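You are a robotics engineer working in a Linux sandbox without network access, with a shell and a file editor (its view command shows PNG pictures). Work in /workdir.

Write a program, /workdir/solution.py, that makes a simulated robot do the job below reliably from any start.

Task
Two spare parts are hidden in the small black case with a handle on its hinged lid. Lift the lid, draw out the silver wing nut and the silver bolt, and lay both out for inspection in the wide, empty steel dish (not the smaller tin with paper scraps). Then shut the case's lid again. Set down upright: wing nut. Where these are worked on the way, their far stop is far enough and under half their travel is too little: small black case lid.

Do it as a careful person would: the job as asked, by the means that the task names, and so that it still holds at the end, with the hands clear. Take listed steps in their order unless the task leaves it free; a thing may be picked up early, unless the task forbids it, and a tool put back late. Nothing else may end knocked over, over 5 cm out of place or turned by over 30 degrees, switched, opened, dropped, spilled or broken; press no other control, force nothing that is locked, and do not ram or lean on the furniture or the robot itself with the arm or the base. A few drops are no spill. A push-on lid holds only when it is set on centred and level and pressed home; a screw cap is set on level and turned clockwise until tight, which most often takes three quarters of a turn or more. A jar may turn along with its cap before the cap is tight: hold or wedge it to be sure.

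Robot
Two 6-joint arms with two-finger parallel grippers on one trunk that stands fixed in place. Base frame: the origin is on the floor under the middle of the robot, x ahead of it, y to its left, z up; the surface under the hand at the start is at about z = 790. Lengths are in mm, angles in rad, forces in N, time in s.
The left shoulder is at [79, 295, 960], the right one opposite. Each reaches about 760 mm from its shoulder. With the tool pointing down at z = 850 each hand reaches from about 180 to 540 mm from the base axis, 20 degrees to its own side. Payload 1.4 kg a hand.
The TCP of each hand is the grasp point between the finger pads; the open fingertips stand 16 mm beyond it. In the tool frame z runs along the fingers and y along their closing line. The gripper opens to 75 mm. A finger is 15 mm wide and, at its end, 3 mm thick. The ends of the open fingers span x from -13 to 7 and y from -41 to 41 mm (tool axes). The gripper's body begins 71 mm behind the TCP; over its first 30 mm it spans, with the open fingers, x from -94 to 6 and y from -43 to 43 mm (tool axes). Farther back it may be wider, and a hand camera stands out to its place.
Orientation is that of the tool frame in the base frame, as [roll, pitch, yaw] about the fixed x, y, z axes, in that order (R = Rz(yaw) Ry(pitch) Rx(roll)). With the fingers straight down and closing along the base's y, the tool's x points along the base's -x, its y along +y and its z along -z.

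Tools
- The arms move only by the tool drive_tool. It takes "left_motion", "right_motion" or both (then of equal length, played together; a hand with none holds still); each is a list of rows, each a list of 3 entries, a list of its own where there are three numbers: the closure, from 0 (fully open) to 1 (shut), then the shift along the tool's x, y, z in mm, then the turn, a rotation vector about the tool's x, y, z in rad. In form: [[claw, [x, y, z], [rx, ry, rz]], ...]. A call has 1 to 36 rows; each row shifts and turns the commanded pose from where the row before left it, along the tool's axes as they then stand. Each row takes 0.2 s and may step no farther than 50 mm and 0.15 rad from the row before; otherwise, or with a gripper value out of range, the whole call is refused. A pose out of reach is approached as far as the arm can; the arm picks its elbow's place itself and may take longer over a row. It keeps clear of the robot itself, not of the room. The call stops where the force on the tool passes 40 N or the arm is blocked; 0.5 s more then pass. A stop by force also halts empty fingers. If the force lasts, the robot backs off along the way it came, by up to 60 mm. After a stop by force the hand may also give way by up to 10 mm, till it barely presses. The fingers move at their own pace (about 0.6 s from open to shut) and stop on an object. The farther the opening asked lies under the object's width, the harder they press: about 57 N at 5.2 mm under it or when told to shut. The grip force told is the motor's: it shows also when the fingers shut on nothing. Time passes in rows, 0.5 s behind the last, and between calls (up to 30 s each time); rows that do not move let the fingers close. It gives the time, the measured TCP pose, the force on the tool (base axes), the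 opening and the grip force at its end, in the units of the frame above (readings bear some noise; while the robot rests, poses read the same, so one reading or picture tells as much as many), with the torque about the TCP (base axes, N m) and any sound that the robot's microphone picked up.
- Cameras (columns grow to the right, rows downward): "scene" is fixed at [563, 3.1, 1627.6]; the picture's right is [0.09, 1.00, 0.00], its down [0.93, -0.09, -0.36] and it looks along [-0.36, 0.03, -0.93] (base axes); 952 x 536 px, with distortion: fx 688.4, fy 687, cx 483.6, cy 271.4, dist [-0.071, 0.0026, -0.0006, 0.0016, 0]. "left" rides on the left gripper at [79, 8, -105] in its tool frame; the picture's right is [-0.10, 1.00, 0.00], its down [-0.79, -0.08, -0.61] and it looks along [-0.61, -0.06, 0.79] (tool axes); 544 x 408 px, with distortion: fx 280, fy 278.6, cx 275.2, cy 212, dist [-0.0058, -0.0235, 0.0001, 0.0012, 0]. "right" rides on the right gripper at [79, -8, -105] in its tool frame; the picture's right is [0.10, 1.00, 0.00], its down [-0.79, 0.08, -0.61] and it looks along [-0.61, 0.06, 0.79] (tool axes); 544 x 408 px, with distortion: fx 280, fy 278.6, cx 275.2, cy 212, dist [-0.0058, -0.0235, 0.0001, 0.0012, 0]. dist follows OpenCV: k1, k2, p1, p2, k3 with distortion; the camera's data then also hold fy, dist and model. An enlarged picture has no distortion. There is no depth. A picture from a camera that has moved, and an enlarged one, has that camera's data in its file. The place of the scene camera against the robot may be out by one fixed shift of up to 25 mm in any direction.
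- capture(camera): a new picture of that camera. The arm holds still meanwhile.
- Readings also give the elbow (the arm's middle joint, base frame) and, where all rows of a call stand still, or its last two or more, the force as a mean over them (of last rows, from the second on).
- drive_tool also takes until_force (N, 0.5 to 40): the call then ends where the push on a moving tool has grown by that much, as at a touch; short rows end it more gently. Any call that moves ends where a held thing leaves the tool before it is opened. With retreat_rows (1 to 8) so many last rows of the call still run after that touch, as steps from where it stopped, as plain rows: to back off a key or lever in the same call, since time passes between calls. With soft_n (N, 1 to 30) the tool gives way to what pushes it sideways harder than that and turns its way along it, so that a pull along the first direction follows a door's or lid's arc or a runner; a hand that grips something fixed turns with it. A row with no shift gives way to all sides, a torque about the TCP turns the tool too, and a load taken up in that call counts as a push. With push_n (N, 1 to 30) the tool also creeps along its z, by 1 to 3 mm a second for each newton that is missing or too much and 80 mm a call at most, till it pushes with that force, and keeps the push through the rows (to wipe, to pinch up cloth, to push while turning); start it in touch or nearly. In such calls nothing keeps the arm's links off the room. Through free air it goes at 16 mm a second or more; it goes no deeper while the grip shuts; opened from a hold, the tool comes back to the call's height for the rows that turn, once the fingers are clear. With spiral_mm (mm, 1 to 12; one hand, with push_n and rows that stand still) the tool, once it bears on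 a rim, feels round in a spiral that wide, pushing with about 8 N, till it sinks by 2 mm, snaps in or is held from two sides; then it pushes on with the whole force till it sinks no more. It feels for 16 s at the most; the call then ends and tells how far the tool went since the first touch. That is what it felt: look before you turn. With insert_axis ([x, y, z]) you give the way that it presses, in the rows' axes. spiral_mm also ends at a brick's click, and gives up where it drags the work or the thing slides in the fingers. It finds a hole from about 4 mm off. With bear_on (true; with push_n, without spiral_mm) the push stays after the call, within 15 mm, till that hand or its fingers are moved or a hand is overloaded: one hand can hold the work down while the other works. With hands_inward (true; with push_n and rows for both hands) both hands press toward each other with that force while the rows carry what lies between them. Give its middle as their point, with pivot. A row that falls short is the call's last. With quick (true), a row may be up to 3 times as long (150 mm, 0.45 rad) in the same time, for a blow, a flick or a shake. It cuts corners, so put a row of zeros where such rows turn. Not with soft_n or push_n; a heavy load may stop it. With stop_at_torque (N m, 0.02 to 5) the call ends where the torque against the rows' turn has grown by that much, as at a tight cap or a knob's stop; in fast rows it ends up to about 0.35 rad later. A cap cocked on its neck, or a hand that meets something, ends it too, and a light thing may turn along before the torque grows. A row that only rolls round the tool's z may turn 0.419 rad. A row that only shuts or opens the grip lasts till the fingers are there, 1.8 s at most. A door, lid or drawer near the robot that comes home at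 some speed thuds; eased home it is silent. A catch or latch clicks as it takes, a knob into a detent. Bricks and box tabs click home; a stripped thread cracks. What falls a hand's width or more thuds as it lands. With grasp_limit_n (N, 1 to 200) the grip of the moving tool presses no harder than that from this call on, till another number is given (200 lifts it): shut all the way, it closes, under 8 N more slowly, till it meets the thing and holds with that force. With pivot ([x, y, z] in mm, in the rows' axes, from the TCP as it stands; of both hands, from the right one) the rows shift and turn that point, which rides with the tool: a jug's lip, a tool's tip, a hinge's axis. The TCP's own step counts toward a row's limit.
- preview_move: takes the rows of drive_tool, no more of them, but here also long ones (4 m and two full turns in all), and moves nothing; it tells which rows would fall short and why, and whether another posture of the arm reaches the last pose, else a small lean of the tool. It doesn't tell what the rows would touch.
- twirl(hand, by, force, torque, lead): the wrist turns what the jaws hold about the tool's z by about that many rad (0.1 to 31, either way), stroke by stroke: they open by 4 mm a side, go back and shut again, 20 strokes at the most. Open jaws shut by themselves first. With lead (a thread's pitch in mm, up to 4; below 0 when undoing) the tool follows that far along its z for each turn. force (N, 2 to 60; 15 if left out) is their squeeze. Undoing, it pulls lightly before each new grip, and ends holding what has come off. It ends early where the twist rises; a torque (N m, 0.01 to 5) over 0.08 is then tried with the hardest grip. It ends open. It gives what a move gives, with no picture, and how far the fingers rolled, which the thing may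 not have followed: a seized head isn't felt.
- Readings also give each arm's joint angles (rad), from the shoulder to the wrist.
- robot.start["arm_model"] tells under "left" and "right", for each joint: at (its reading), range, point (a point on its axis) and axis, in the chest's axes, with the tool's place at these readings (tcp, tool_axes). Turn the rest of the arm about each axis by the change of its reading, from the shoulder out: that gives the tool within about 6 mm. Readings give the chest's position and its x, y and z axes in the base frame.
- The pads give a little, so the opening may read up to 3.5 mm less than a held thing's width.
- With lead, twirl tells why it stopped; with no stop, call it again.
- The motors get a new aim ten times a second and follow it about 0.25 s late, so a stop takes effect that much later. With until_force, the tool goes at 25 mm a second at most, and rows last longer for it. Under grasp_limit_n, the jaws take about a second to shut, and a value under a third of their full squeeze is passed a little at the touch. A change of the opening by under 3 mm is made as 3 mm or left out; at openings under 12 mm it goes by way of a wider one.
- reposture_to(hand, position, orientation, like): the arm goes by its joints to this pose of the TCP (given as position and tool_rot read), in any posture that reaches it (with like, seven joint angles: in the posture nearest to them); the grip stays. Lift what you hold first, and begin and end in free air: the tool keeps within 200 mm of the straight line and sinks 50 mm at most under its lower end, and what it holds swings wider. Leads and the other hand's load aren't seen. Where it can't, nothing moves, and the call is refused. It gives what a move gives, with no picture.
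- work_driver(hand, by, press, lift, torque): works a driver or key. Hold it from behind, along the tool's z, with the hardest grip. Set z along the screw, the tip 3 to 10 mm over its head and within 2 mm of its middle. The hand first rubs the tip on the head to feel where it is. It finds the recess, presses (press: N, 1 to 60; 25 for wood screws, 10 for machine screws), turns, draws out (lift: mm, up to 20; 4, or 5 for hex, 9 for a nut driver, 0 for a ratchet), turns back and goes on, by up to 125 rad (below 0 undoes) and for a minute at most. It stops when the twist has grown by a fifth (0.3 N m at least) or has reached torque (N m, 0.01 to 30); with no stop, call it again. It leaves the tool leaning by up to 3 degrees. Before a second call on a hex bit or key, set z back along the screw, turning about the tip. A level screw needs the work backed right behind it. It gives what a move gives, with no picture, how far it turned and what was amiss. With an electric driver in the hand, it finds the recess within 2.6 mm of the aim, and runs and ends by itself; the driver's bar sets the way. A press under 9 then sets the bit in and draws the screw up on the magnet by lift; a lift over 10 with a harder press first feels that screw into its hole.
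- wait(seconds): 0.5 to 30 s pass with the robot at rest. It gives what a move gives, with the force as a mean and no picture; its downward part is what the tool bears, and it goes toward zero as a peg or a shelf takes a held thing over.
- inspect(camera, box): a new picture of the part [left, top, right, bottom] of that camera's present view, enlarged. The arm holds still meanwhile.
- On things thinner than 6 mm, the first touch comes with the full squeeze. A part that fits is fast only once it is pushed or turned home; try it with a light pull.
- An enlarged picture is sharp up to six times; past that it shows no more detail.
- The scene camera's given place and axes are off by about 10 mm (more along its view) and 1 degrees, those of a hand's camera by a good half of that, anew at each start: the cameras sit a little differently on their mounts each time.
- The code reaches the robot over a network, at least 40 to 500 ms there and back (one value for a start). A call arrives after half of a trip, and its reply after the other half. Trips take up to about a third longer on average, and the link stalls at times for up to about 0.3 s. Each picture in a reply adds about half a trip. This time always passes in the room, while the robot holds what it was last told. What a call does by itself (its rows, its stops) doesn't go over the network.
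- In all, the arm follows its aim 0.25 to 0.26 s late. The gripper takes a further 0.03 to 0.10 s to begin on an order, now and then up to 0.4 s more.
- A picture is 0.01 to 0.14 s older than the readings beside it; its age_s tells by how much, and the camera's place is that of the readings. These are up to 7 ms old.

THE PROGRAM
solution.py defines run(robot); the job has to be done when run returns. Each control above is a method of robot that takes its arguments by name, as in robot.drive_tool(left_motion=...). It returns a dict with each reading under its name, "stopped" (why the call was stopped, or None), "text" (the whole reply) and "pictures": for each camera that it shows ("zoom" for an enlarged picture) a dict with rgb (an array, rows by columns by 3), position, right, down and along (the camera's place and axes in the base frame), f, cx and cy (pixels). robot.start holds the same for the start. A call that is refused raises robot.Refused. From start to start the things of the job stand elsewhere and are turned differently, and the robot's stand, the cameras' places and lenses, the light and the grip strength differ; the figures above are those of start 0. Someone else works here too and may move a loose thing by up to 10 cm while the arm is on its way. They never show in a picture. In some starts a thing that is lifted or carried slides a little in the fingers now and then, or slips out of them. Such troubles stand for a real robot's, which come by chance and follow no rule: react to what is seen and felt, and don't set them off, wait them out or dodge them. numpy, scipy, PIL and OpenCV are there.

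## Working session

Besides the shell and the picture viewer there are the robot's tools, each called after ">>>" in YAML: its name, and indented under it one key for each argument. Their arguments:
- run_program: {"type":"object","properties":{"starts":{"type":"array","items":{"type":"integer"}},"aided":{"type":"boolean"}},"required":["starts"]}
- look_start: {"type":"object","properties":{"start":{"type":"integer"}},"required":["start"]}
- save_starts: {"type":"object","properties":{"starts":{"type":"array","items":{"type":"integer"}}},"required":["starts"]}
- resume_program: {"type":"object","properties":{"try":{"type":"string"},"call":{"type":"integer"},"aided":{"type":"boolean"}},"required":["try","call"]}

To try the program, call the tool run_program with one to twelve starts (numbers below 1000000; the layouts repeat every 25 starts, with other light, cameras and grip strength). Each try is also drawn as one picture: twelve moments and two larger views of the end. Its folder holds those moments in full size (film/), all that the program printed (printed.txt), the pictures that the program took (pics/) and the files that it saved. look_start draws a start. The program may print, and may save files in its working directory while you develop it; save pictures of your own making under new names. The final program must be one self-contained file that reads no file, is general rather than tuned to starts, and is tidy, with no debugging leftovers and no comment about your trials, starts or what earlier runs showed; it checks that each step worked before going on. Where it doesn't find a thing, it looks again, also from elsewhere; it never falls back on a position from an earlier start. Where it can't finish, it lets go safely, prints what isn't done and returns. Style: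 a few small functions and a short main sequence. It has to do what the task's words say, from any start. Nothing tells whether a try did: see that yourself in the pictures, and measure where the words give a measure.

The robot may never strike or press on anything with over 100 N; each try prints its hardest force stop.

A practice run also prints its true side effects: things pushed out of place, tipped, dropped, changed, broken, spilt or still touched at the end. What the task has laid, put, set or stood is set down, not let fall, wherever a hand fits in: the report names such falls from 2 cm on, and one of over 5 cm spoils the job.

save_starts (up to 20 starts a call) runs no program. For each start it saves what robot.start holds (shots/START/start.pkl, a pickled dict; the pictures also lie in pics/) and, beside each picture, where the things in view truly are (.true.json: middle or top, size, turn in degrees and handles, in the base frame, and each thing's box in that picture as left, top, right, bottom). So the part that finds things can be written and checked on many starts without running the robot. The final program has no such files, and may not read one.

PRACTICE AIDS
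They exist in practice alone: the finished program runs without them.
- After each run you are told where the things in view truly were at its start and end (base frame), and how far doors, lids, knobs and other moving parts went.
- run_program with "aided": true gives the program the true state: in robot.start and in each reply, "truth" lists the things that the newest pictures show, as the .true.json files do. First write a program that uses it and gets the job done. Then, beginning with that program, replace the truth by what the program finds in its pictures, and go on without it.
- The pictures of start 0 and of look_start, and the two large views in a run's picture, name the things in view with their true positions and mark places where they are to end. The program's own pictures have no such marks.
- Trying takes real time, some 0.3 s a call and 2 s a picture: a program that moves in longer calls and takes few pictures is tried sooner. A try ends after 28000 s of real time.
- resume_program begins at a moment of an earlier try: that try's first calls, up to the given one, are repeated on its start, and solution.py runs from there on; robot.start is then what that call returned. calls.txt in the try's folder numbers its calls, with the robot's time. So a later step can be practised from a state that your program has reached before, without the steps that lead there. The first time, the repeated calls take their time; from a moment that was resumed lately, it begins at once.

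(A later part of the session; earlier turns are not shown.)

>>> run_program:
  starts: [15,16,17,18,19,20,21,22,23,24]

```text
start 15: the program ran to its end; ended at 188 s after 142 calls; force stops 0; side effects: none; picture: runs/049_start15/film.png
truly, at the start (base frame, mm): small black case lid middle [401.0, 100.0, 835.0], turned to -0.0 degrees (shut 0.0, open 100.0); screw dish top [409.0, -152.0, 804.0], turned -91.0 degrees; small black case middle [400.0, 100.0, 808.0], turned -90.0 degrees; steel parts dish middle [409.0, -152.0, 811.0], turned -91.0 degrees; short white plate middle [565.0, 330.0, 795.0], turned 1.0 degrees; batch card middle [565.0, 40.0, 791.0], turned -87.0 degrees; liner paper wad middle [560.0, -241.0, 801.0]; scrap tin middle [580.0, -250.0, 820.0], turned -90.0 degrees; liner paper wad middle [578.0, -270.0, 803.0]; liner paper wad middle [599.0, -243.0, 799.0]; rubber stamp middle [710.0, 80.0, 829.0], turned -90.0 degrees
truly, at the end (base frame, mm): small black case lid middle [404.0, 101.0, 835.0], turned to -0.0 degrees (shut 0.0, open 100.0); wing nut middle [391.0, -135.0, 814.0], turned -64.0 degrees; screw dish top [409.0, -152.0, 804.0], turned -91.0 degrees; bolt middle [409.0, -174.0, 813.0], turned -159.0 degrees; steel parts dish middle [409.0, -152.0, 811.0], turned -91.0 degrees; short white plate middle [565.0, 330.0, 795.0], turned 1.0 degrees; liner paper wad middle [560.0, -241.0, 801.0]; small black case middle [404.0, 101.0, 808.0], turned -90.0 degrees
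truly, parts that move: small black case lid turns from 0 (shut) to 100 (open) degrees: -0 at the start, -0 to 100 on the way, -0 at the end
Done.

start 16: the program ran to its end; ended at 191 s after 132 calls; force stops 0; side effects: none; picture: runs/049_start16/film.png
truly, at the start (base frame, mm): small black case lid middle [400.0, 150.0, 835.0], turned to -0.0 degrees (shut 0.0, open 100.0); screw dish top [387.0, -152.0, 804.0], turned -40.0 degrees; small black case middle [400.0, 150.0, 808.0], turned -90.0 degrees; steel parts dish middle [387.0, -152.0, 811.0], turned -40.0 degrees; batch card middle [565.0, 90.0, 791.0], turned -87.0 degrees; short white plate middle [565.0, 380.0, 795.0], turned 1.0 degrees; liner paper wad middle [560.0, -190.0, 801.0]; scrap tin middle [580.0, -200.0, 820.0], turned -90.0 degrees; liner paper wad middle [578.0, -220.0, 803.0]; liner paper wad middle [599.0, -193.0, 799.0]; rubber stamp middle [710.0, 130.0, 829.0], turned -90.0 degrees
truly, at the end (base frame, mm): small black case lid middle [404.0, 150.0, 835.0], turned to -0.0 degrees (shut 0.0, open 100.0); wing nut middle [370.0, -138.0, 814.0], turned -58.0 degrees; screw dish top [387.0, -152.0, 804.0], turned -40.0 degrees; bolt middle [396.0, -126.0, 813.0], turned -60.0 degrees; steel parts dish middle [387.0, -152.0, 811.0], turned -40.0 degrees; small black case middle [404.0, 150.0, 808.0], turned -91.0 degrees; short white plate middle [565.0, 380.0, 795.0], turned 1.0 degrees
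truly, parts that move: small black case lid turns from 0 (shut) to 100 (open) degrees: -0 at the start, -0 to 100 on the way, -0 at the end
Done.

start 17: the program ran to its end; ended at 304 s after 228 calls; force stops 0; side effects: none; picture: runs/049_start17/film.png
truly, at the start (base frame, mm): small black case lid middle [451.0, 100.0, 835.0], turned to -0.0 degrees (shut 0.0, open 100.0); screw dish top [453.0, -206.0, 804.0], turned -7.0 degrees; small black case middle [450.0, 100.0, 808.0], turned -90.0 degrees; steel parts dish middle [453.0, -206.0, 811.0], turned -7.0 degrees; batch card middle [615.0, 40.0, 791.0], turned -87.0 degrees; short white plate middle [615.0, 330.0, 795.0], turned 1.0 degrees; liner paper wad middle [610.0, -241.0, 801.0]
truly, at the end (base frame, mm): small black case lid middle [455.0, 99.0, 835.0], turned to -0.0 degrees (shut 0.0, open 100.0); wing nut middle [457.0, -184.0, 814.0], turned -159.0 degrees; screw dish top [453.0, -206.0, 804.0], turned -7.0 degrees; bolt middle [453.0, -229.0, 813.0], turned 0.0 degrees; steel parts dish middle [453.0, -206.0, 811.0], turned -7.0 degrees
truly, parts that move: small black case lid turns from 0 (shut) to 100 (open) degrees: -0 at the start, -0 to 100 on the way, -0 at the end
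Done.

start 18: the program ran to its end; ended at 196 s after 142 calls; force stops 0; side effects: none; picture: runs/049_start18/film.png
truly, at the start (base frame, mm): small black case lid middle [450.0, 50.0, 835.0], turned to -0.0 degrees (shut 0.0, open 100.0); screw dish top [371.0, -244.0, 804.0], turned 66.0 degrees; steel parts dish middle [371.0, -244.0, 811.0], turned 66.0 degrees; small black case middle [450.0, 50.0, 808.0], turned -90.0 degrees; short white plate middle [615.0, 280.0, 795.0], turned 1.0 degrees; batch card middle [615.0, -10.0, 791.0], turned -87.0 degrees; scrap tin middle [630.0, -300.0, 820.0], turned -90.0 degrees
truly, at the end (base frame, mm): small black case lid middle [457.0, 51.0, 835.0], turned to -0.0 degrees (shut 0.0, open 100.0); wing nut middle [370.0, -266.0, 814.0], turned 179.0 degrees; screw dish top [371.0, -244.0, 804.0], turned 66.0 degrees; bolt middle [365.0, -220.0, 813.0], turned 178.0 degrees; steel parts dish middle [371.0, -244.0, 811.0], turned 66.0 degrees
truly, parts that move: small black case lid turns from 0 (shut) to 100 (open) degrees: -0 at the start, -0 to 100 on the way, -0 at the end; start button slides from 0 (shut) to 5 (open) mm: -0 at the start, -0 to -0 on the way, -0 at the end; stop button slides from 0 (shut) to 5 (open) mm: -0 at the start, -0 to -0 on the way, -0 at the end; jog button slides from 0 (shut) to 5 (open) mm: -0 at the start, -0 to -0 on the way, -0 at the end
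Done.

start 19: the program ran to its end; ended at 225 s after 155 calls; force stops 0; side effects: none; picture: runs/049_start19/film.png
truly, at the start (base frame, mm): small black case lid middle [450.0, 50.0, 835.0], turned to -0.0 degrees (shut 0.0, open 100.0); screw dish top [463.0, -263.0, 804.0], turned -77.0 degrees; small black case middle [450.0, 50.0, 808.0], turned -90.0 degrees; steel parts dish middle [463.0, -263.0, 811.0], turned -77.0 degrees; liner paper wad middle [610.0, -291.0, 801.0]; batch card middle [615.0, -10.0, 791.0], turned -87.0 degrees; short white plate middle [615.0, 280.0, 795.0], turned 1.0 degrees; scrap tin middle [630.0, -300.0, 820.0], turned -90.0 degrees; liner paper wad middle [628.0, -320.0, 803.0]; liner paper wad middle [649.0, -293.0, 799.0]
truly, at the end (base frame, mm): small black case lid middle [457.0, 53.0, 835.0], turned to -0.0 degrees (shut 0.0, open 100.0); wing nut middle [469.0, -287.0, 814.0], turned -180.0 degrees; screw dish top [463.0, -263.0, 804.0], turned -77.0 degrees; bolt middle [471.0, -241.0, 813.0], turned 179.0 degrees; steel parts dish middle [463.0, -263.0, 811.0], turned -77.0 degrees; liner paper wad middle [610.0, -291.0, 801.0]
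truly, parts that move: small black case lid turns from 0 (shut) to 100 (open) degrees: -0 at the start, -0 to 100 on the way, -0 at the end
Done.

start 20: the program ran to its end; ended at 171 s after 131 calls; force stops 0; side effects: none; picture: runs/049_start20/film.png
truly, at the start (base frame, mm): small black case lid middle [401.0, 150.0, 835.0], turned to -0.0 degrees (shut 0.0, open 100.0); screw dish top [336.0, -74.0, 804.0], turned 22.0 degrees; steel parts dish middle [336.0, -74.0, 811.0], turned 22.0 degrees; small black case middle [400.0, 150.0, 808.0], turned -90.0 degrees; short white plate middle [565.0, 380.0, 795.0], turned 1.0 degrees; batch card middle [565.0, 90.0, 791.0], turned -87.0 degrees; liner paper wad middle [560.0, -191.0, 801.0]; scrap tin middle [580.0, -200.0, 820.0], turned -90.0 degrees; liner paper wad middle [578.0, -220.0, 803.0]; liner paper wad middle [599.0, -193.0, 799.0]
truly, at the end (base frame, mm): small black case lid middle [405.0, 149.0, 835.0], turned to -0.0 degrees (shut 0.0, open 100.0); wing nut middle [316.0, -75.0, 814.0], turned -60.0 degrees; screw dish top [336.0, -74.0, 804.0], turned 22.0 degrees; bolt middle [330.0, -39.0, 813.0], turned -179.0 degrees; small black case middle [404.0, 149.0, 808.0], turned -90.0 degrees; short white plate middle [565.0, 380.0, 795.0], turned 1.0 degrees; steel parts dish middle [336.0, -74.0, 811.0], turned 22.0 degrees; liner paper wad middle [578.0, -220.0, 803.0]; liner paper wad middle [560.0, -191.0, 801.0]
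truly, parts that move: small black case lid turns from 0 (shut) to 100 (open) degrees: -0 at the start, -0 to 100 on the way, -0 at the end; start button slides from 0 (shut) to 5 (open) mm: -0 at the start, -0 to -0 on the way, -0 at the end
Done.

start 21: the program ran to its end; ended at 202 s after 136 calls; force stops 0; side effects: none; picture: runs/049_start21/film.png
truly, at the start (base frame, mm): small black case lid middle [450.0, 50.0, 835.0], turned to -0.0 degrees (shut 0.0, open 100.0); screw dish top [464.0, -293.0, 804.0], turned -179.0 degrees; steel parts dish middle [464.0, -293.0, 811.0], turned -179.0 degrees; small black case middle [450.0, 50.0, 808.0], turned -90.0 degrees; liner paper wad middle [610.0, -291.0, 801.0]; scrap tin middle [630.0, -300.0, 820.0], turned -90.0 degrees; batch card middle [615.0, -10.0, 791.0], turned -87.0 degrees; liner paper wad middle [628.0, -320.0, 803.0]; liner paper wad middle [649.0, -293.0, 799.0]
truly, at the end (base frame, mm): small black case lid middle [454.0, 51.0, 835.0], turned to -0.0 degrees (shut 0.0, open 100.0); wing nut middle [466.0, -316.0, 814.0], turned 180.0 degrees; screw dish top [464.0, -293.0, 804.0], turned -179.0 degrees; bolt middle [459.0, -272.0, 813.0], turned 179.0 degrees; steel parts dish middle [464.0, -293.0, 811.0], turned -179.0 degrees
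truly, parts that move: small black case lid turns from 0 (shut) to 100 (open) degrees: -0 at the start, -0 to 100 on the way, -0 at the end; emergency stop knob slides from 0 (shut) to 7 (open) mm: 0 at the start, 0 to 0 on the way, 0 at the end
Done.

start 22: the program ran to its end; ended at 268 s after 219 calls; force stops 0; side effects: none; picture: runs/049_start22/film.png
truly, at the start (base frame, mm): small black case lid middle [451.0, 150.0, 835.0], turned to -0.0 degrees (shut 0.0, open 100.0); screw dish top [432.0, -107.0, 804.0], turned 149.0 degrees; small black case middle [450.0, 150.0, 808.0], turned -90.0 degrees; steel parts dish middle [432.0, -107.0, 811.0], turned 149.0 degrees; batch card middle [615.0, 90.0, 791.0], turned -87.0 degrees; short white plate middle [615.0, 380.0, 795.0], turned 1.0 degrees; liner paper wad middle [610.0, -191.0, 801.0]; scrap tin middle [630.0, -200.0, 820.0], turned -90.0 degrees
truly, at the end (base frame, mm): small black case lid middle [452.0, 150.0, 835.0], turned to -0.0 degrees (shut 0.0, open 100.0); wing nut middle [419.0, -71.0, 814.0], turned -39.0 degrees; screw dish top [432.0, -107.0, 804.0], turned 149.0 degrees; bolt middle [444.0, -130.0, 811.0], turned 17.0 degrees; small black case middle [452.0, 150.0, 808.0], turned -90.0 degrees; steel parts dish middle [432.0, -107.0, 811.0], turned 149.0 degrees
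truly, parts that move: small black case lid turns from 0 (shut) to 100 (open) degrees: -0 at the start, -0 to 100 on the way, -0 at the end
Trouble: the left arm was stopped: stopped in row 5 (left hand): the held thing left the tool; the commanded pose is now the measured one.
Done.

start 23: the program ran to its end; ended at 228 s after 136 calls; force stops 0; side effects: none; picture: runs/049_start23/film.png
truly, at the start (base frame, mm): small black case lid middle [400.0, 100.0, 835.0], turned to -0.0 degrees (shut 0.0, open 100.0); screw dish top [365.0, -179.0, 804.0], turned 1.0 degrees; small black case middle [400.0, 100.0, 808.0], turned -90.0 degrees; steel parts dish middle [365.0, -179.0, 811.0], turned 1.0 degrees; batch card middle [565.0, 40.0, 791.0], turned -87.0 degrees; short white plate middle [565.0, 330.0, 795.0], turned 1.0 degrees; liner paper wad middle [560.0, -240.0, 801.0]; scrap tin middle [580.0, -250.0, 820.0], turned -90.0 degrees; liner paper wad middle [578.0, -270.0, 803.0]; liner paper wad middle [599.0, -243.0, 799.0]; rubber stamp middle [710.0, 80.0, 829.0], turned -90.0 degrees
truly, at the end (base frame, mm): small black case lid middle [405.0, 99.0, 835.0], turned to -0.0 degrees (shut 0.0, open 100.0); wing nut middle [346.0, -159.0, 814.0], turned -62.0 degrees; screw dish top [365.0, -179.0, 804.0], turned 2.0 degrees; bolt middle [375.0, -157.0, 813.0], turned -63.0 degrees; steel parts dish middle [365.0, -179.0, 811.0], turned 2.0 degrees; short white plate middle [565.0, 330.0, 795.0], turned 1.0 degrees; liner paper wad middle [560.0, -240.0, 801.0]; liner paper wad middle [578.0, -270.0, 803.0]; scrap tin middle [580.0, -250.0, 820.0], turned -90.0 degrees; small black case middle [404.0, 99.0, 808.0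], turned -90.0 degrees
truly, parts that move: small black case lid turns from 0 (shut) to 100 (open) degrees: -0 at the start, -0 to 100 on the way, -0 at the end
Done.

start 24: the program ran to its end; ended at 222 s after 155 calls; force stops 0; side effects: none; picture: runs/049_start24/film.png
truly, at the start (base frame, mm): small black case lid middle [400.0, 50.0, 835.0], turned to -0.0 degrees (shut 0.0, open 100.0); screw dish top [417.0, -256.0, 804.0], turned -76.0 degrees; small black case middle [400.0, 50.0, 808.0], turned -90.0 degrees; steel parts dish middle [417.0, -256.0, 811.0], turned -76.0 degrees; batch card middle [565.0, -10.0, 791.0], turned -87.0 degrees; liner paper wad middle [560.0, -291.0, 801.0]; short white plate middle [565.0, 280.0, 795.0], turned 1.0 degrees; scrap tin middle [580.0, -300.0, 820.0], turned -90.0 degrees; liner paper wad middle [578.0, -320.0, 803.0]; liner paper wad middle [599.0, -293.0, 799.0]; ink pad middle [710.0, -70.0, 798.0], turned -90.0 degrees
truly, at the end (base frame, mm): small black case lid middle [403.0, 50.0, 835.0], turned to -0.0 degrees (shut 0.0, open 100.0); wing nut middle [422.0, -278.0, 814.0], turned -178.0 degrees; screw dish top [417.0, -256.0, 804.0], turned -76.0 degrees; bolt middle [414.0, -234.0, 813.0], turned -179.0 degrees; steel parts dish middle [417.0, -256.0, 811.0], turned -76.0 degrees; liner paper wad middle [560.0, -291.0, 801.0]; liner paper wad middle [578.0, -320.0, 803.0]; scrap tin middle [580.0, -300.0, 820.0], turned -90.0 degrees; short white plate middle [565.0, 280.0, 795.0], turned 1.0 degrees
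truly, parts that move: small black case lid turns from 0 (shut) to 100 (open) degrees: -0 at the start, -0 to 100 on the way, -0 at the end
Done.
```

```bash
cd /workdir && cp solution.py solution_v1.py && ls runs/049_start22 runs/049_start22/pics | head -80 | tr '\n' ' '; python3 - <<'E'
import cv2,glob,numpy as np
ims=[]
for s in range(15,25):
    f=sorted(glob.glob(f'/workdir/runs/049_start{s}/pics/*zoom*.png'))[-2:]
    for x in f:
        im=cv2.resize(cv2.imread(x),(360,270)); cv2.putText(im,str(s),(5,25),0,.8,(0,255,255),2); ims.append(im)
cv2.imwrite('/workdir/dev/m.png',np.vstack([np.hstack(ims[i:i+4]) for i in range(0,20,4)]))
E
```

```text
runs/049_start22: calls.txt film film.png pics printed.txt solution.py  runs/049_start22/pics: 000_left.json 000_left.png 000_right.json 000_right.png 000_scene.json 000_scene.png 004_scene.json 004_scene.png 007_left.json 007_left.png 009_left.json 009_left.png 012_left.json 012_left.png 018_left.json 018_left.png 025_left.json 025_left.png 031_left.json 031_left.png 032_zoom.json 032_zoom.png 033_zoom.json 033_zoom.png 034_zoom.json 034_zoom.png 035_zoom.json 035_zoom.png 037_zoom.json 037_zoom.png 038_zoom.json 038_zoom.png 041_left.json 041_left.png 042_zoom.json 042_zoom.png 046_zoom.json 046_zoom.png 060_zoom.json 060_zoom.png 066_left.json 066_left.png 082_zoom.json 082_zoom.png 085_left.json 085_left.png 086_zoom.json 086_zoom.png 090_zoom.json 090_zoom.png 104_zoom.json 104_zoom.png 113_scene.json 113_scene.png 115_left.json 115_left.png 116_zoom.json 116_zoom.png 118_zoom.json 118_zoom.png 119_zoom.json 119_zoom.png 121_left.json 121_left.png 122_zoom.json 122_zoom.png 127_zoom.json 127_zoom.png 139_zoom.json 139_zoom.png 154_zoom.json 
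```

View /workdir/dev/m.png

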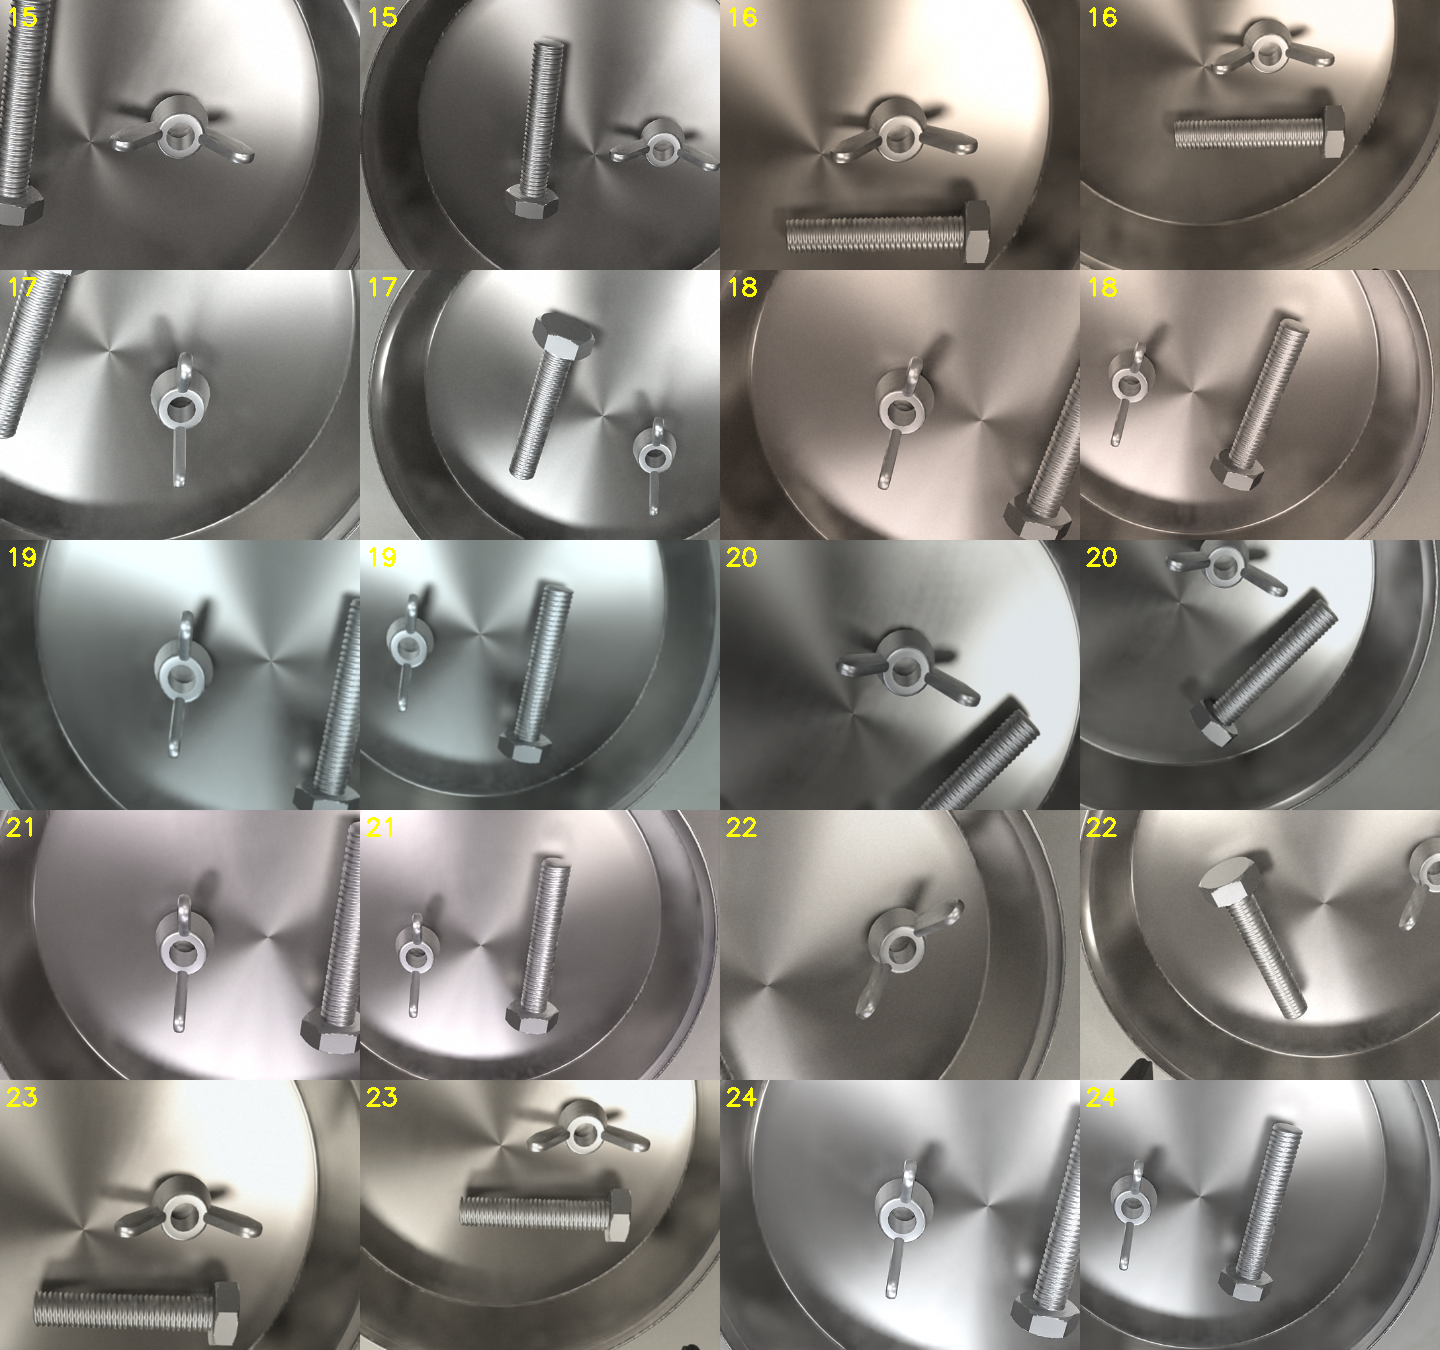

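View /workdir/runs/049_start22/film.png

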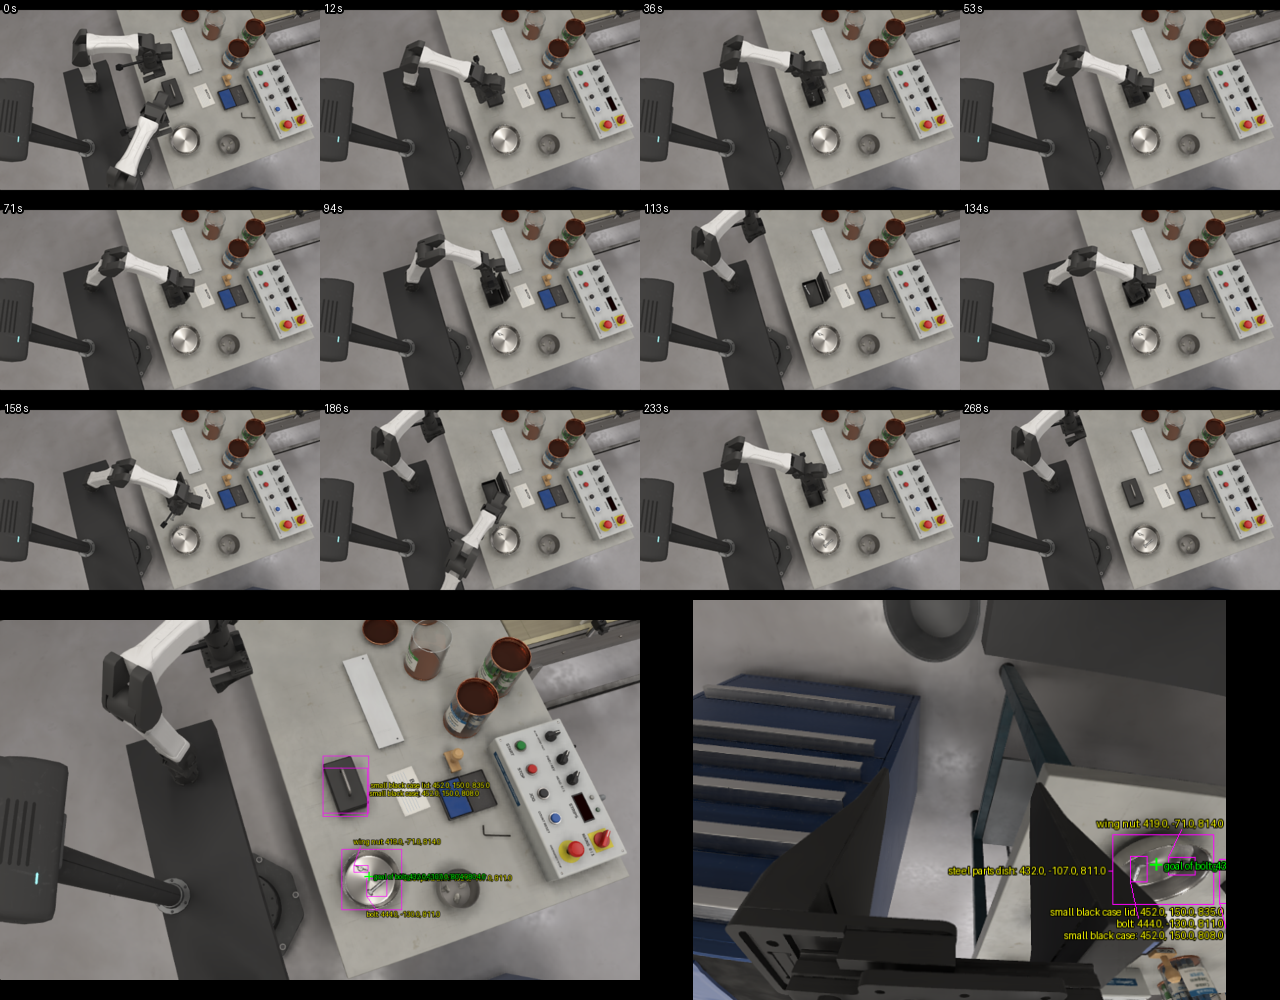

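>>> run_program:
  starts: [1015,2016,3017,4018,5019,6020,7021,8022,9023,10024,11014,12008]

```text
start 1015: the program ran to its end; ended at 190 s after 150 calls; force stops 0; side effects: none; picture: runs/050_start1015/film.png
truly, at the start (base frame, mm): small black case lid middle [401.0, 100.0, 835.0], turned to -0.0 degrees (shut 0.0, open 100.0); screw dish top [409.0, -152.0, 804.0], turned -91.0 degrees; small black case middle [400.0, 100.0, 808.0], turned -90.0 degrees; steel parts dish middle [409.0, -152.0, 811.0], turned -91.0 degrees; batch card middle [565.0, 40.0, 791.0], turned -87.0 degrees; short white plate middle [565.0, 330.0, 795.0], turned 1.0 degrees; liner paper wad middle [560.0, -241.0, 801.0]; scrap tin middle [580.0, -250.0, 820.0], turned -90.0 degrees; liner paper wad middle [578.0, -270.0, 803.0]; liner paper wad middle [599.0, -243.0, 799.0]
truly, at the end (base frame, mm): small black case lid middle [404.0, 103.0, 835.0], turned to -0.0 degrees (shut 0.0, open 100.0); wing nut middle [411.0, -172.0, 814.0], turned -157.0 degrees; screw dish top [409.0, -152.0, 804.0], turned -91.0 degrees; bolt middle [399.0, -128.0, 813.0], turned -159.0 degrees; short white plate middle [565.0, 330.0, 795.0], turned 1.0 degrees; steel parts dish middle [409.0, -152.0, 811.0], turned -91.0 degrees; small black case middle [404.0, 103.0, 808.0], turned -91.0 degrees; liner paper wad middle [578.0, -270.0, 803.0]; liner paper wad middle [560.0, -241.0, 801.0]; scrap tin middle [580.0, -250.0, 820.0], turned -90.0 degrees
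truly, parts that move: small black case lid turns from 0 (shut) to 100 (open) degrees: -0 at the start, -0 to 100 on the way, -0 at the end
Done.

start 2016: the program ran to its end; ended at 209 s after 136 calls; force stops 0; side effects: none; picture: runs/050_start2016/film.png
truly, at the start (base frame, mm): small black case lid middle [401.0, 150.0, 835.0], turned to -0.0 degrees (shut 0.0, open 100.0); screw dish top [387.0, -152.0, 804.0], turned -40.0 degrees; steel parts dish middle [387.0, -152.0, 811.0], turned -40.0 degrees; small black case middle [400.0, 150.0, 808.0], turned -90.0 degrees; short white plate middle [565.0, 380.0, 795.0], turned 1.0 degrees; batch card middle [565.0, 90.0, 791.0], turned -87.0 degrees; liner paper wad middle [560.0, -191.0, 801.0]; scrap tin middle [580.0, -200.0, 820.0], turned -90.0 degrees; liner paper wad middle [578.0, -220.0, 803.0]; liner paper wad middle [599.0, -193.0, 799.0]; rubber stamp middle [710.0, 130.0, 829.0], turned -90.0 degrees
truly, at the end (base frame, mm): small black case lid middle [409.0, 149.0, 835.0], turned to -0.0 degrees (shut 0.0, open 100.0); wing nut middle [367.0, -134.0, 814.0], turned -57.0 degrees; screw dish top [387.0, -152.0, 804.0], turned -40.0 degrees; bolt middle [398.0, -129.0, 813.0], turned -60.0 degrees; steel parts dish middle [387.0, -152.0, 811.0], turned -40.0 degrees; small black case middle [408.0, 149.0, 808.0], turned -89.0 degrees; short white plate middle [565.0, 380.0, 795.0], turned 1.0 degrees
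truly, parts that move: small black case lid turns from 0 (shut) to 100 (open) degrees: -0 at the start, -0 to 100 on the way, -0 at the end
Done.

start 3017: the program ran to its end; ended at 318 s after 214 calls; force stops 0; side effects: none; picture: runs/050_start3017/film.png
truly, at the start (base frame, mm): small black case lid middle [450.0, 100.0, 835.0], turned to -0.0 degrees (shut 0.0, open 100.0); screw dish top [453.0, -206.0, 804.0], turned -7.0 degrees; small black case middle [450.0, 100.0, 808.0], turned -90.0 degrees; steel parts dish middle [453.0, -206.0, 811.0], turned -7.0 degrees; batch card middle [615.0, 40.0, 791.0], turned -87.0 degrees; short white plate middle [615.0, 330.0, 795.0], turned 1.0 degrees; liner paper wad middle [610.0, -240.0, 801.0]; scrap tin middle [630.0, -250.0, 820.0], turned -90.0 degrees
truly, at the end (base frame, mm): small black case lid middle [455.0, 99.0, 835.0], turned to -0.0 degrees (shut 0.0, open 100.0); wing nut middle [453.0, -183.0, 814.0], turned -159.0 degrees; screw dish top [453.0, -206.0, 804.0], turned -7.0 degrees; bolt middle [452.0, -227.0, 813.0], turned 0.0 degrees; steel parts dish middle [453.0, -206.0, 811.0], turned -7.0 degrees
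truly, parts that move: small black case lid turns from 0 (shut) to 100 (open) degrees: -0 at the start, -0 to 100 on the way, -0 at the end
Done.

start 4018: the program ran to its end; ended at 180 s after 141 calls; force stops 0; side effects: none; picture: runs/050_start4018/film.png
truly, at the start (base frame, mm): small black case lid middle [450.0, 50.0, 835.0], turned to -0.0 degrees (shut 0.0, open 100.0); screw dish top [371.0, -244.0, 804.0], turned 66.0 degrees; steel parts dish middle [371.0, -244.0, 811.0], turned 66.0 degrees; small black case middle [450.0, 50.0, 808.0], turned -90.0 degrees; batch card middle [615.0, -10.0, 791.0], turned -87.0 degrees; liner paper wad middle [610.0, -291.0, 801.0]; short white plate middle [615.0, 280.0, 795.0], turned 1.0 degrees; scrap tin middle [630.0, -300.0, 820.0], turned -90.0 degrees; liner paper wad middle [628.0, -320.0, 803.0]; liner paper wad middle [649.0, -293.0, 799.0]
truly, at the end (base frame, mm): small black case lid middle [456.0, 51.0, 835.0], turned to -0.0 degrees (shut 0.0, open 100.0); wing nut middle [371.0, -266.0, 814.0], turned 179.0 degrees; screw dish top [371.0, -244.0, 804.0], turned 66.0 degrees; bolt middle [362.0, -219.0, 813.0], turned 179.0 degrees; steel parts dish middle [371.0, -244.0, 811.0], turned 66.0 degrees
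truly, parts that move: small black case lid turns from 0 (shut) to 100 (open) degrees: -0 at the start, -0 to 100 on the way, -0 at the end
Done.

start 5019: the program ran to its end; ended at 189 s after 143 calls; force stops 0; side effects: none; picture: runs/050_start5019/film.png
truly, at the start (base frame, mm): small black case lid middle [450.0, 50.0, 835.0], turned to -0.0 degrees (shut 0.0, open 100.0); screw dish top [463.0, -263.0, 804.0], turned -77.0 degrees; small black case middle [450.0, 50.0, 808.0], turned -90.0 degrees; steel parts dish middle [463.0, -263.0, 811.0], turned -77.0 degrees; liner paper wad middle [610.0, -291.0, 801.0]; batch card middle [615.0, -10.0, 791.0], turned -87.0 degrees; short white plate middle [615.0, 280.0, 795.0], turned 1.0 degrees; scrap tin middle [630.0, -300.0, 820.0], turned -90.0 degrees; liner paper wad middle [628.0, -320.0, 803.0]; liner paper wad middle [649.0, -293.0, 799.0]
truly, at the end (base frame, mm): small black case lid middle [455.0, 52.0, 835.0], turned to -0.0 degrees (shut 0.0, open 100.0); wing nut middle [470.0, -287.0, 814.0], turned -179.0 degrees; screw dish top [463.0, -263.0, 804.0], turned -77.0 degrees; bolt middle [460.0, -242.0, 813.0], turned 179.0 degrees; steel parts dish middle [463.0, -263.0, 811.0], turned -77.0 degrees
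truly, parts that move: small black case lid turns from 0 (shut) to 100 (open) degrees: -0 at the start, -0 to 100 on the way, -0 at the end; stop button slides from 0 (shut) to 5 (open) mm: -0 at the start, -0 to -0 on the way, -0 at the end; jog button slides from 0 (shut) to 5 (open) mm: -0 at the start, -0 to -0 on the way, -0 at the end
Done.

start 6020: the program ran to its end; ended at 173 s after 135 calls; force stops 0; side effects: none; picture: runs/050_start6020/film.png
truly, at the start (base frame, mm): small black case lid middle [401.0, 150.0, 835.0], turned to -0.0 degrees (shut 0.0, open 100.0); screw dish top [336.0, -74.0, 804.0], turned 22.0 degrees; steel parts dish middle [336.0, -74.0, 811.0], turned 22.0 degrees; small black case middle [400.0, 150.0, 808.0], turned -90.0 degrees; batch card middle [565.0, 90.0, 791.0], turned -87.0 degrees; short white plate middle [565.0, 380.0, 795.0], turned 1.0 degrees; liner paper wad middle [560.0, -191.0, 801.0]; scrap tin middle [580.0, -200.0, 820.0], turned -90.0 degrees; liner paper wad middle [578.0, -220.0, 803.0]; liner paper wad middle [599.0, -193.0, 799.0]; rubber stamp middle [710.0, 130.0, 829.0], turned -90.0 degrees
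truly, at the end (base frame, mm): small black case lid middle [402.0, 149.0, 835.0], turned to -0.0 degrees (shut 0.0, open 100.0); wing nut middle [316.0, -77.0, 814.0], turned -59.0 degrees; screw dish top [336.0, -74.0, 804.0], turned 22.0 degrees; bolt middle [331.0, -40.0, 813.0], turned -179.0 degrees; small black case middle [402.0, 150.0, 808.0], turned -90.0 degrees; short white plate middle [565.0, 380.0, 795.0], turned 1.0 degrees; steel parts dish middle [336.0, -74.0, 811.0], turned 22.0 degrees
truly, parts that move: small black case lid turns from 0 (shut) to 100 (open) degrees: -0 at the start, -0 to 100 on the way, -0 at the end
Done.

start 7021: the program ran to its end; ended at 243 s after 148 calls; force stops 0; side effects: none; picture: runs/050_start7021/film.png
truly, at the start (base frame, mm): small black case lid middle [450.0, 50.0, 835.0], turned to -0.0 degrees (shut 0.0, open 100.0); screw dish top [464.0, -293.0, 804.0], turned -179.0 degrees; steel parts dish middle [464.0, -293.0, 811.0], turned -179.0 degrees; small black case middle [450.0, 50.0, 808.0], turned -90.0 degrees; batch card middle [615.0, -10.0, 791.0], turned -87.0 degrees; liner paper wad middle [610.0, -291.0, 801.0]; scrap tin middle [630.0, -300.0, 820.0], turned -90.0 degrees; liner paper wad middle [628.0, -320.0, 803.0]; liner paper wad middle [649.0, -293.0, 799.0]; short white plate middle [615.0, 280.0, 795.0], turned 1.0 degrees
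truly, at the end (base frame, mm): small black case lid middle [454.0, 51.0, 835.0], turned to -0.0 degrees (shut 0.0, open 100.0); wing nut middle [468.0, -315.0, 814.0], turned 179.0 degrees; screw dish top [464.0, -293.0, 804.0], turned -179.0 degrees; bolt middle [465.0, -272.0, 813.0], turned 179.0 degrees; steel parts dish middle [464.0, -293.0, 811.0], turned -179.0 degrees
truly, parts that move: small black case lid turns from 0 (shut) to 100 (open) degrees: -0 at the start, -0 to 100 on the way, -0 at the end; start button slides from 0 (shut) to 5 (open) mm: -0 at the start, -0 to -0 on the way, -0 at the end; stop button slides from 0 (shut) to 5 (open) mm: -0 at the start, -0 to -0 on the way, -0 at the end; jog button slides from 0 (shut) to 5 (open) mm: -0 at the start, -0 to -0 on the way, -0 at the end
Done.

start 8022: the program ran to its end; ended at 210 s after 173 calls; force stops 0; side effects: none; picture: runs/050_start8022/film.png
truly, at the start (base frame, mm): small black case lid middle [451.0, 150.0, 835.0], turned to -0.0 degrees (shut 0.0, open 100.0); screw dish top [432.0, -107.0, 804.0], turned 149.0 degrees; small black case middle [450.0, 150.0, 808.0], turned -90.0 degrees; steel parts dish middle [432.0, -107.0, 811.0], turned 149.0 degrees; batch card middle [615.0, 90.0, 791.0], turned -87.0 degrees; liner paper wad middle [610.0, -191.0, 801.0]; scrap tin middle [630.0, -200.0, 820.0], turned -90.0 degrees; short white plate middle [615.0, 380.0, 795.0], turned 1.0 degrees; liner paper wad middle [628.0, -220.0, 803.0]
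truly, at the end (base frame, mm): small black case lid middle [460.0, 149.0, 835.0], turned to -0.0 degrees (shut 0.0, open 100.0); wing nut middle [410.0, -85.0, 814.0], turned -39.0 degrees; screw dish top [432.0, -107.0, 804.0], turned 149.0 degrees; bolt middle [428.0, -131.0, 813.0], turned -160.0 degrees; small black case middle [459.0, 149.0, 808.0], turned -89.0 degrees
truly, parts that move: small black case lid turns from 0 (shut) to 100 (open) degrees: -0 at the start, -0 to 100 on the way, -0 at the end
Done.

start 9023: the program ran to its end; ended at 219 s after 140 calls; force stops 0; side effects: none; picture: runs/050_start9023/film.png
truly, at the start (base frame, mm): small black case lid middle [401.0, 100.0, 835.0], turned to -0.0 degrees (shut 0.0, open 100.0); screw dish top [365.0, -179.0, 804.0], turned 1.0 degrees; steel parts dish middle [365.0, -179.0, 811.0], turned 1.0 degrees; small black case middle [400.0, 100.0, 808.0], turned -90.0 degrees; scrap tin middle [580.0, -250.0, 820.0], turned -90.0 degrees; batch card middle [565.0, 40.0, 791.0], turned -87.0 degrees; short white plate middle [565.0, 330.0, 795.0], turned 1.0 degrees; ink pad middle [710.0, -20.0, 798.0], turned -90.0 degrees
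truly, at the end (base frame, mm): small black case lid middle [405.0, 101.0, 835.0], turned to -0.0 degrees (shut 0.0, open 100.0); wing nut middle [367.0, -202.0, 814.0], turned -159.0 degrees; screw dish top [365.0, -179.0, 804.0], turned 1.0 degrees; bolt middle [349.0, -157.0, 813.0], turned -159.0 degrees; steel parts dish middle [365.0, -179.0, 811.0], turned 1.0 degrees; short white plate middle [565.0, 330.0, 795.0], turned 1.0 degrees; scrap tin middle [580.0, -250.0, 820.0], turned -90.0 degrees; small black case middle [405.0, 101.0, 808.0], turned -89.0 degrees
truly, parts that move: small black case lid turns from 0 (shut) to 100 (open) degrees: -0 at the start, -0 to 100 on the way, -0 at the end; start button slides from 0 (shut) to 5 (open) mm: -0 at the start, -0 to -0 on the way, -0 at the end; stop button slides from 0 (shut) to 5 (open) mm: -0 at the start, -0 to -0 on the way, -0 at the end; jog button slides from 0 (shut) to 5 (open) mm: -0 at the start, -0 to -0 on the way, -0 at the end
Done.

start 10024: the program ran to its end; ended at 184 s after 137 calls; force stops 0; side effects: none; picture: runs/050_start10024/film.png
truly, at the start (base frame, mm): small black case lid middle [400.0, 50.0, 835.0], turned to -0.0 degrees (shut 0.0, open 100.0); screw dish top [417.0, -256.0, 804.0], turned -76.0 degrees; small black case middle [400.0, 50.0, 808.0], turned -90.0 degrees; steel parts dish middle [417.0, -256.0, 811.0], turned -76.0 degrees; liner paper wad middle [560.0, -291.0, 801.0]; batch card middle [565.0, -10.0, 791.0], turned -87.0 degrees; short white plate middle [565.0, 280.0, 795.0], turned 1.0 degrees; scrap tin middle [580.0, -300.0, 820.0], turned -90.0 degrees; liner paper wad middle [578.0, -320.0, 803.0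]; liner paper wad middle [599.0, -293.0, 799.0]; ink pad middle [710.0, -70.0, 798.0], turned -90.0 degrees
truly, at the end (base frame, mm): small black case lid middle [403.0, 50.0, 835.0], turned to -0.0 degrees (shut 0.0, open 100.0); wing nut middle [419.0, -279.0, 814.0], turned -178.0 degrees; screw dish top [417.0, -256.0, 804.0], turned -76.0 degrees; bolt middle [413.0, -233.0, 813.0], turned -178.0 degrees; steel parts dish middle [417.0, -256.0, 811.0], turned -76.0 degrees; liner paper wad middle [560.0, -291.0, 801.0]; liner paper wad middle [578.0, -320.0, 803.0]; scrap tin middle [580.0, -300.0, 820.0], turned -90.0 degrees
truly, parts that move: small black case lid turns from 0 (shut) to 100 (open) degrees: -0 at the start, -0 to 100 on the way, -0 at the end
Done.

start 11014: the program ran to its end; ended at 214 s after 136 calls; force stops 0; side effects: none; picture: runs/050_start11014/film.png
truly, at the start (base frame, mm): small black case lid middle [351.0, 100.0, 835.0], turned to -0.0 degrees (shut 0.0, open 100.0); screw dish top [321.0, -88.0, 804.0], turned -120.0 degrees; steel parts dish middle [321.0, -88.0, 811.0], turned -120.0 degrees; small black case middle [350.0, 100.0, 808.0], turned -90.0 degrees; batch card middle [515.0, 40.0, 791.0], turned -87.0 degrees; short white plate middle [515.0, 330.0, 795.0], turned 1.0 degrees; scrap tin middle [530.0, -250.0, 820.0], turned -90.0 degrees; ink pad middle [660.0, -20.0, 798.0], turned -90.0 degrees; rubber stamp middle [660.0, 80.0, 829.0], turned -90.0 degrees
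truly, at the end (base frame, mm): small black case lid middle [356.0, 100.0, 835.0], turned to -0.0 degrees (shut 0.0, open 100.0); wing nut middle [322.0, -112.0, 814.0], turned -162.0 degrees; screw dish top [321.0, -88.0, 804.0], turned -119.0 degrees; bolt middle [316.0, -67.0, 813.0], turned -3.0 degrees; short white plate middle [515.0, 330.0, 795.0], turned 1.0 degrees; steel parts dish middle [321.0, -88.0, 811.0], turned -119.0 degrees; scrap tin middle [530.0, -250.0, 820.0], turned -90.0 degrees; small black case middle [355.0, 100.0, 808.0], turned -90.0 degrees; tampon bundle middle [552.0, 709.0, 849.0], turned -80.0 degrees
truly, parts that move: small black case lid turns from 0 (shut) to 100 (open) degrees: -0 at the start, -0 to 100 on the way, -0 at the end; start button slides from 0 (shut) to 5 (open) mm: -0 at the start, -0 to -0 on the way, -0 at the end; stop button slides from 0 (shut) to 5 (open) mm: -0 at the start, -0 to -0 on the way, -0 at the end; jog button slides from 0 (shut) to 5 (open) mm: -0 at the start, -0 to -0 on the way, -0 at the end
Done.

start 12008: the program ran to its end; ended at 176 s after 136 calls; force stops 0; side effects: none; picture: runs/050_start12008/film.png
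truly, at the start (base frame, mm): small black case lid middle [401.0, 100.0, 835.0], turned to -0.0 degrees (shut 0.0, open 100.0); screw dish top [320.0, -167.0, 804.0], turned 153.0 degrees; small black case middle [400.0, 100.0, 808.0], turned -90.0 degrees; steel parts dish middle [320.0, -167.0, 811.0], turned 153.0 degrees; batch card middle [565.0, 40.0, 791.0], turned -87.0 degrees; short white plate middle [565.0, 330.0, 795.0], turned 1.0 degrees; scrap tin middle [580.0, -250.0, 820.0], turned -90.0 degrees
truly, at the end (base frame, mm): small black case lid middle [404.0, 101.0, 835.0], turned to -0.0 degrees (shut 0.0, open 100.0); wing nut middle [306.0, -134.0, 814.0], turned -56.0 degrees; screw dish top [320.0, -167.0, 804.0], turned 153.0 degrees; bolt middle [321.0, -186.0, 813.0], turned 178.0 degrees; steel parts dish middle [320.0, -167.0, 811.0], turned 153.0 degrees; short white plate middle [565.0, 330.0, 795.0], turned 1.0 degrees
truly, parts that move: small black case lid turns from 0 (shut) to 100 (open) degrees: -0 at the start, -0 to 100 on the way, -0 at the end; start button slides from 0 (shut) to 5 (open) mm: -0 at the start, -0 to -0 on the way, -0 at the end; stop button slides from 0 (shut) to 5 (open) mm: -0 at the start, -0 to -0 on the way, -0 at the end; jog button slides from 0 (shut) to 5 (open) mm: -0 at the start, -0 to -0 on the way, -0 at the end
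Done.
```

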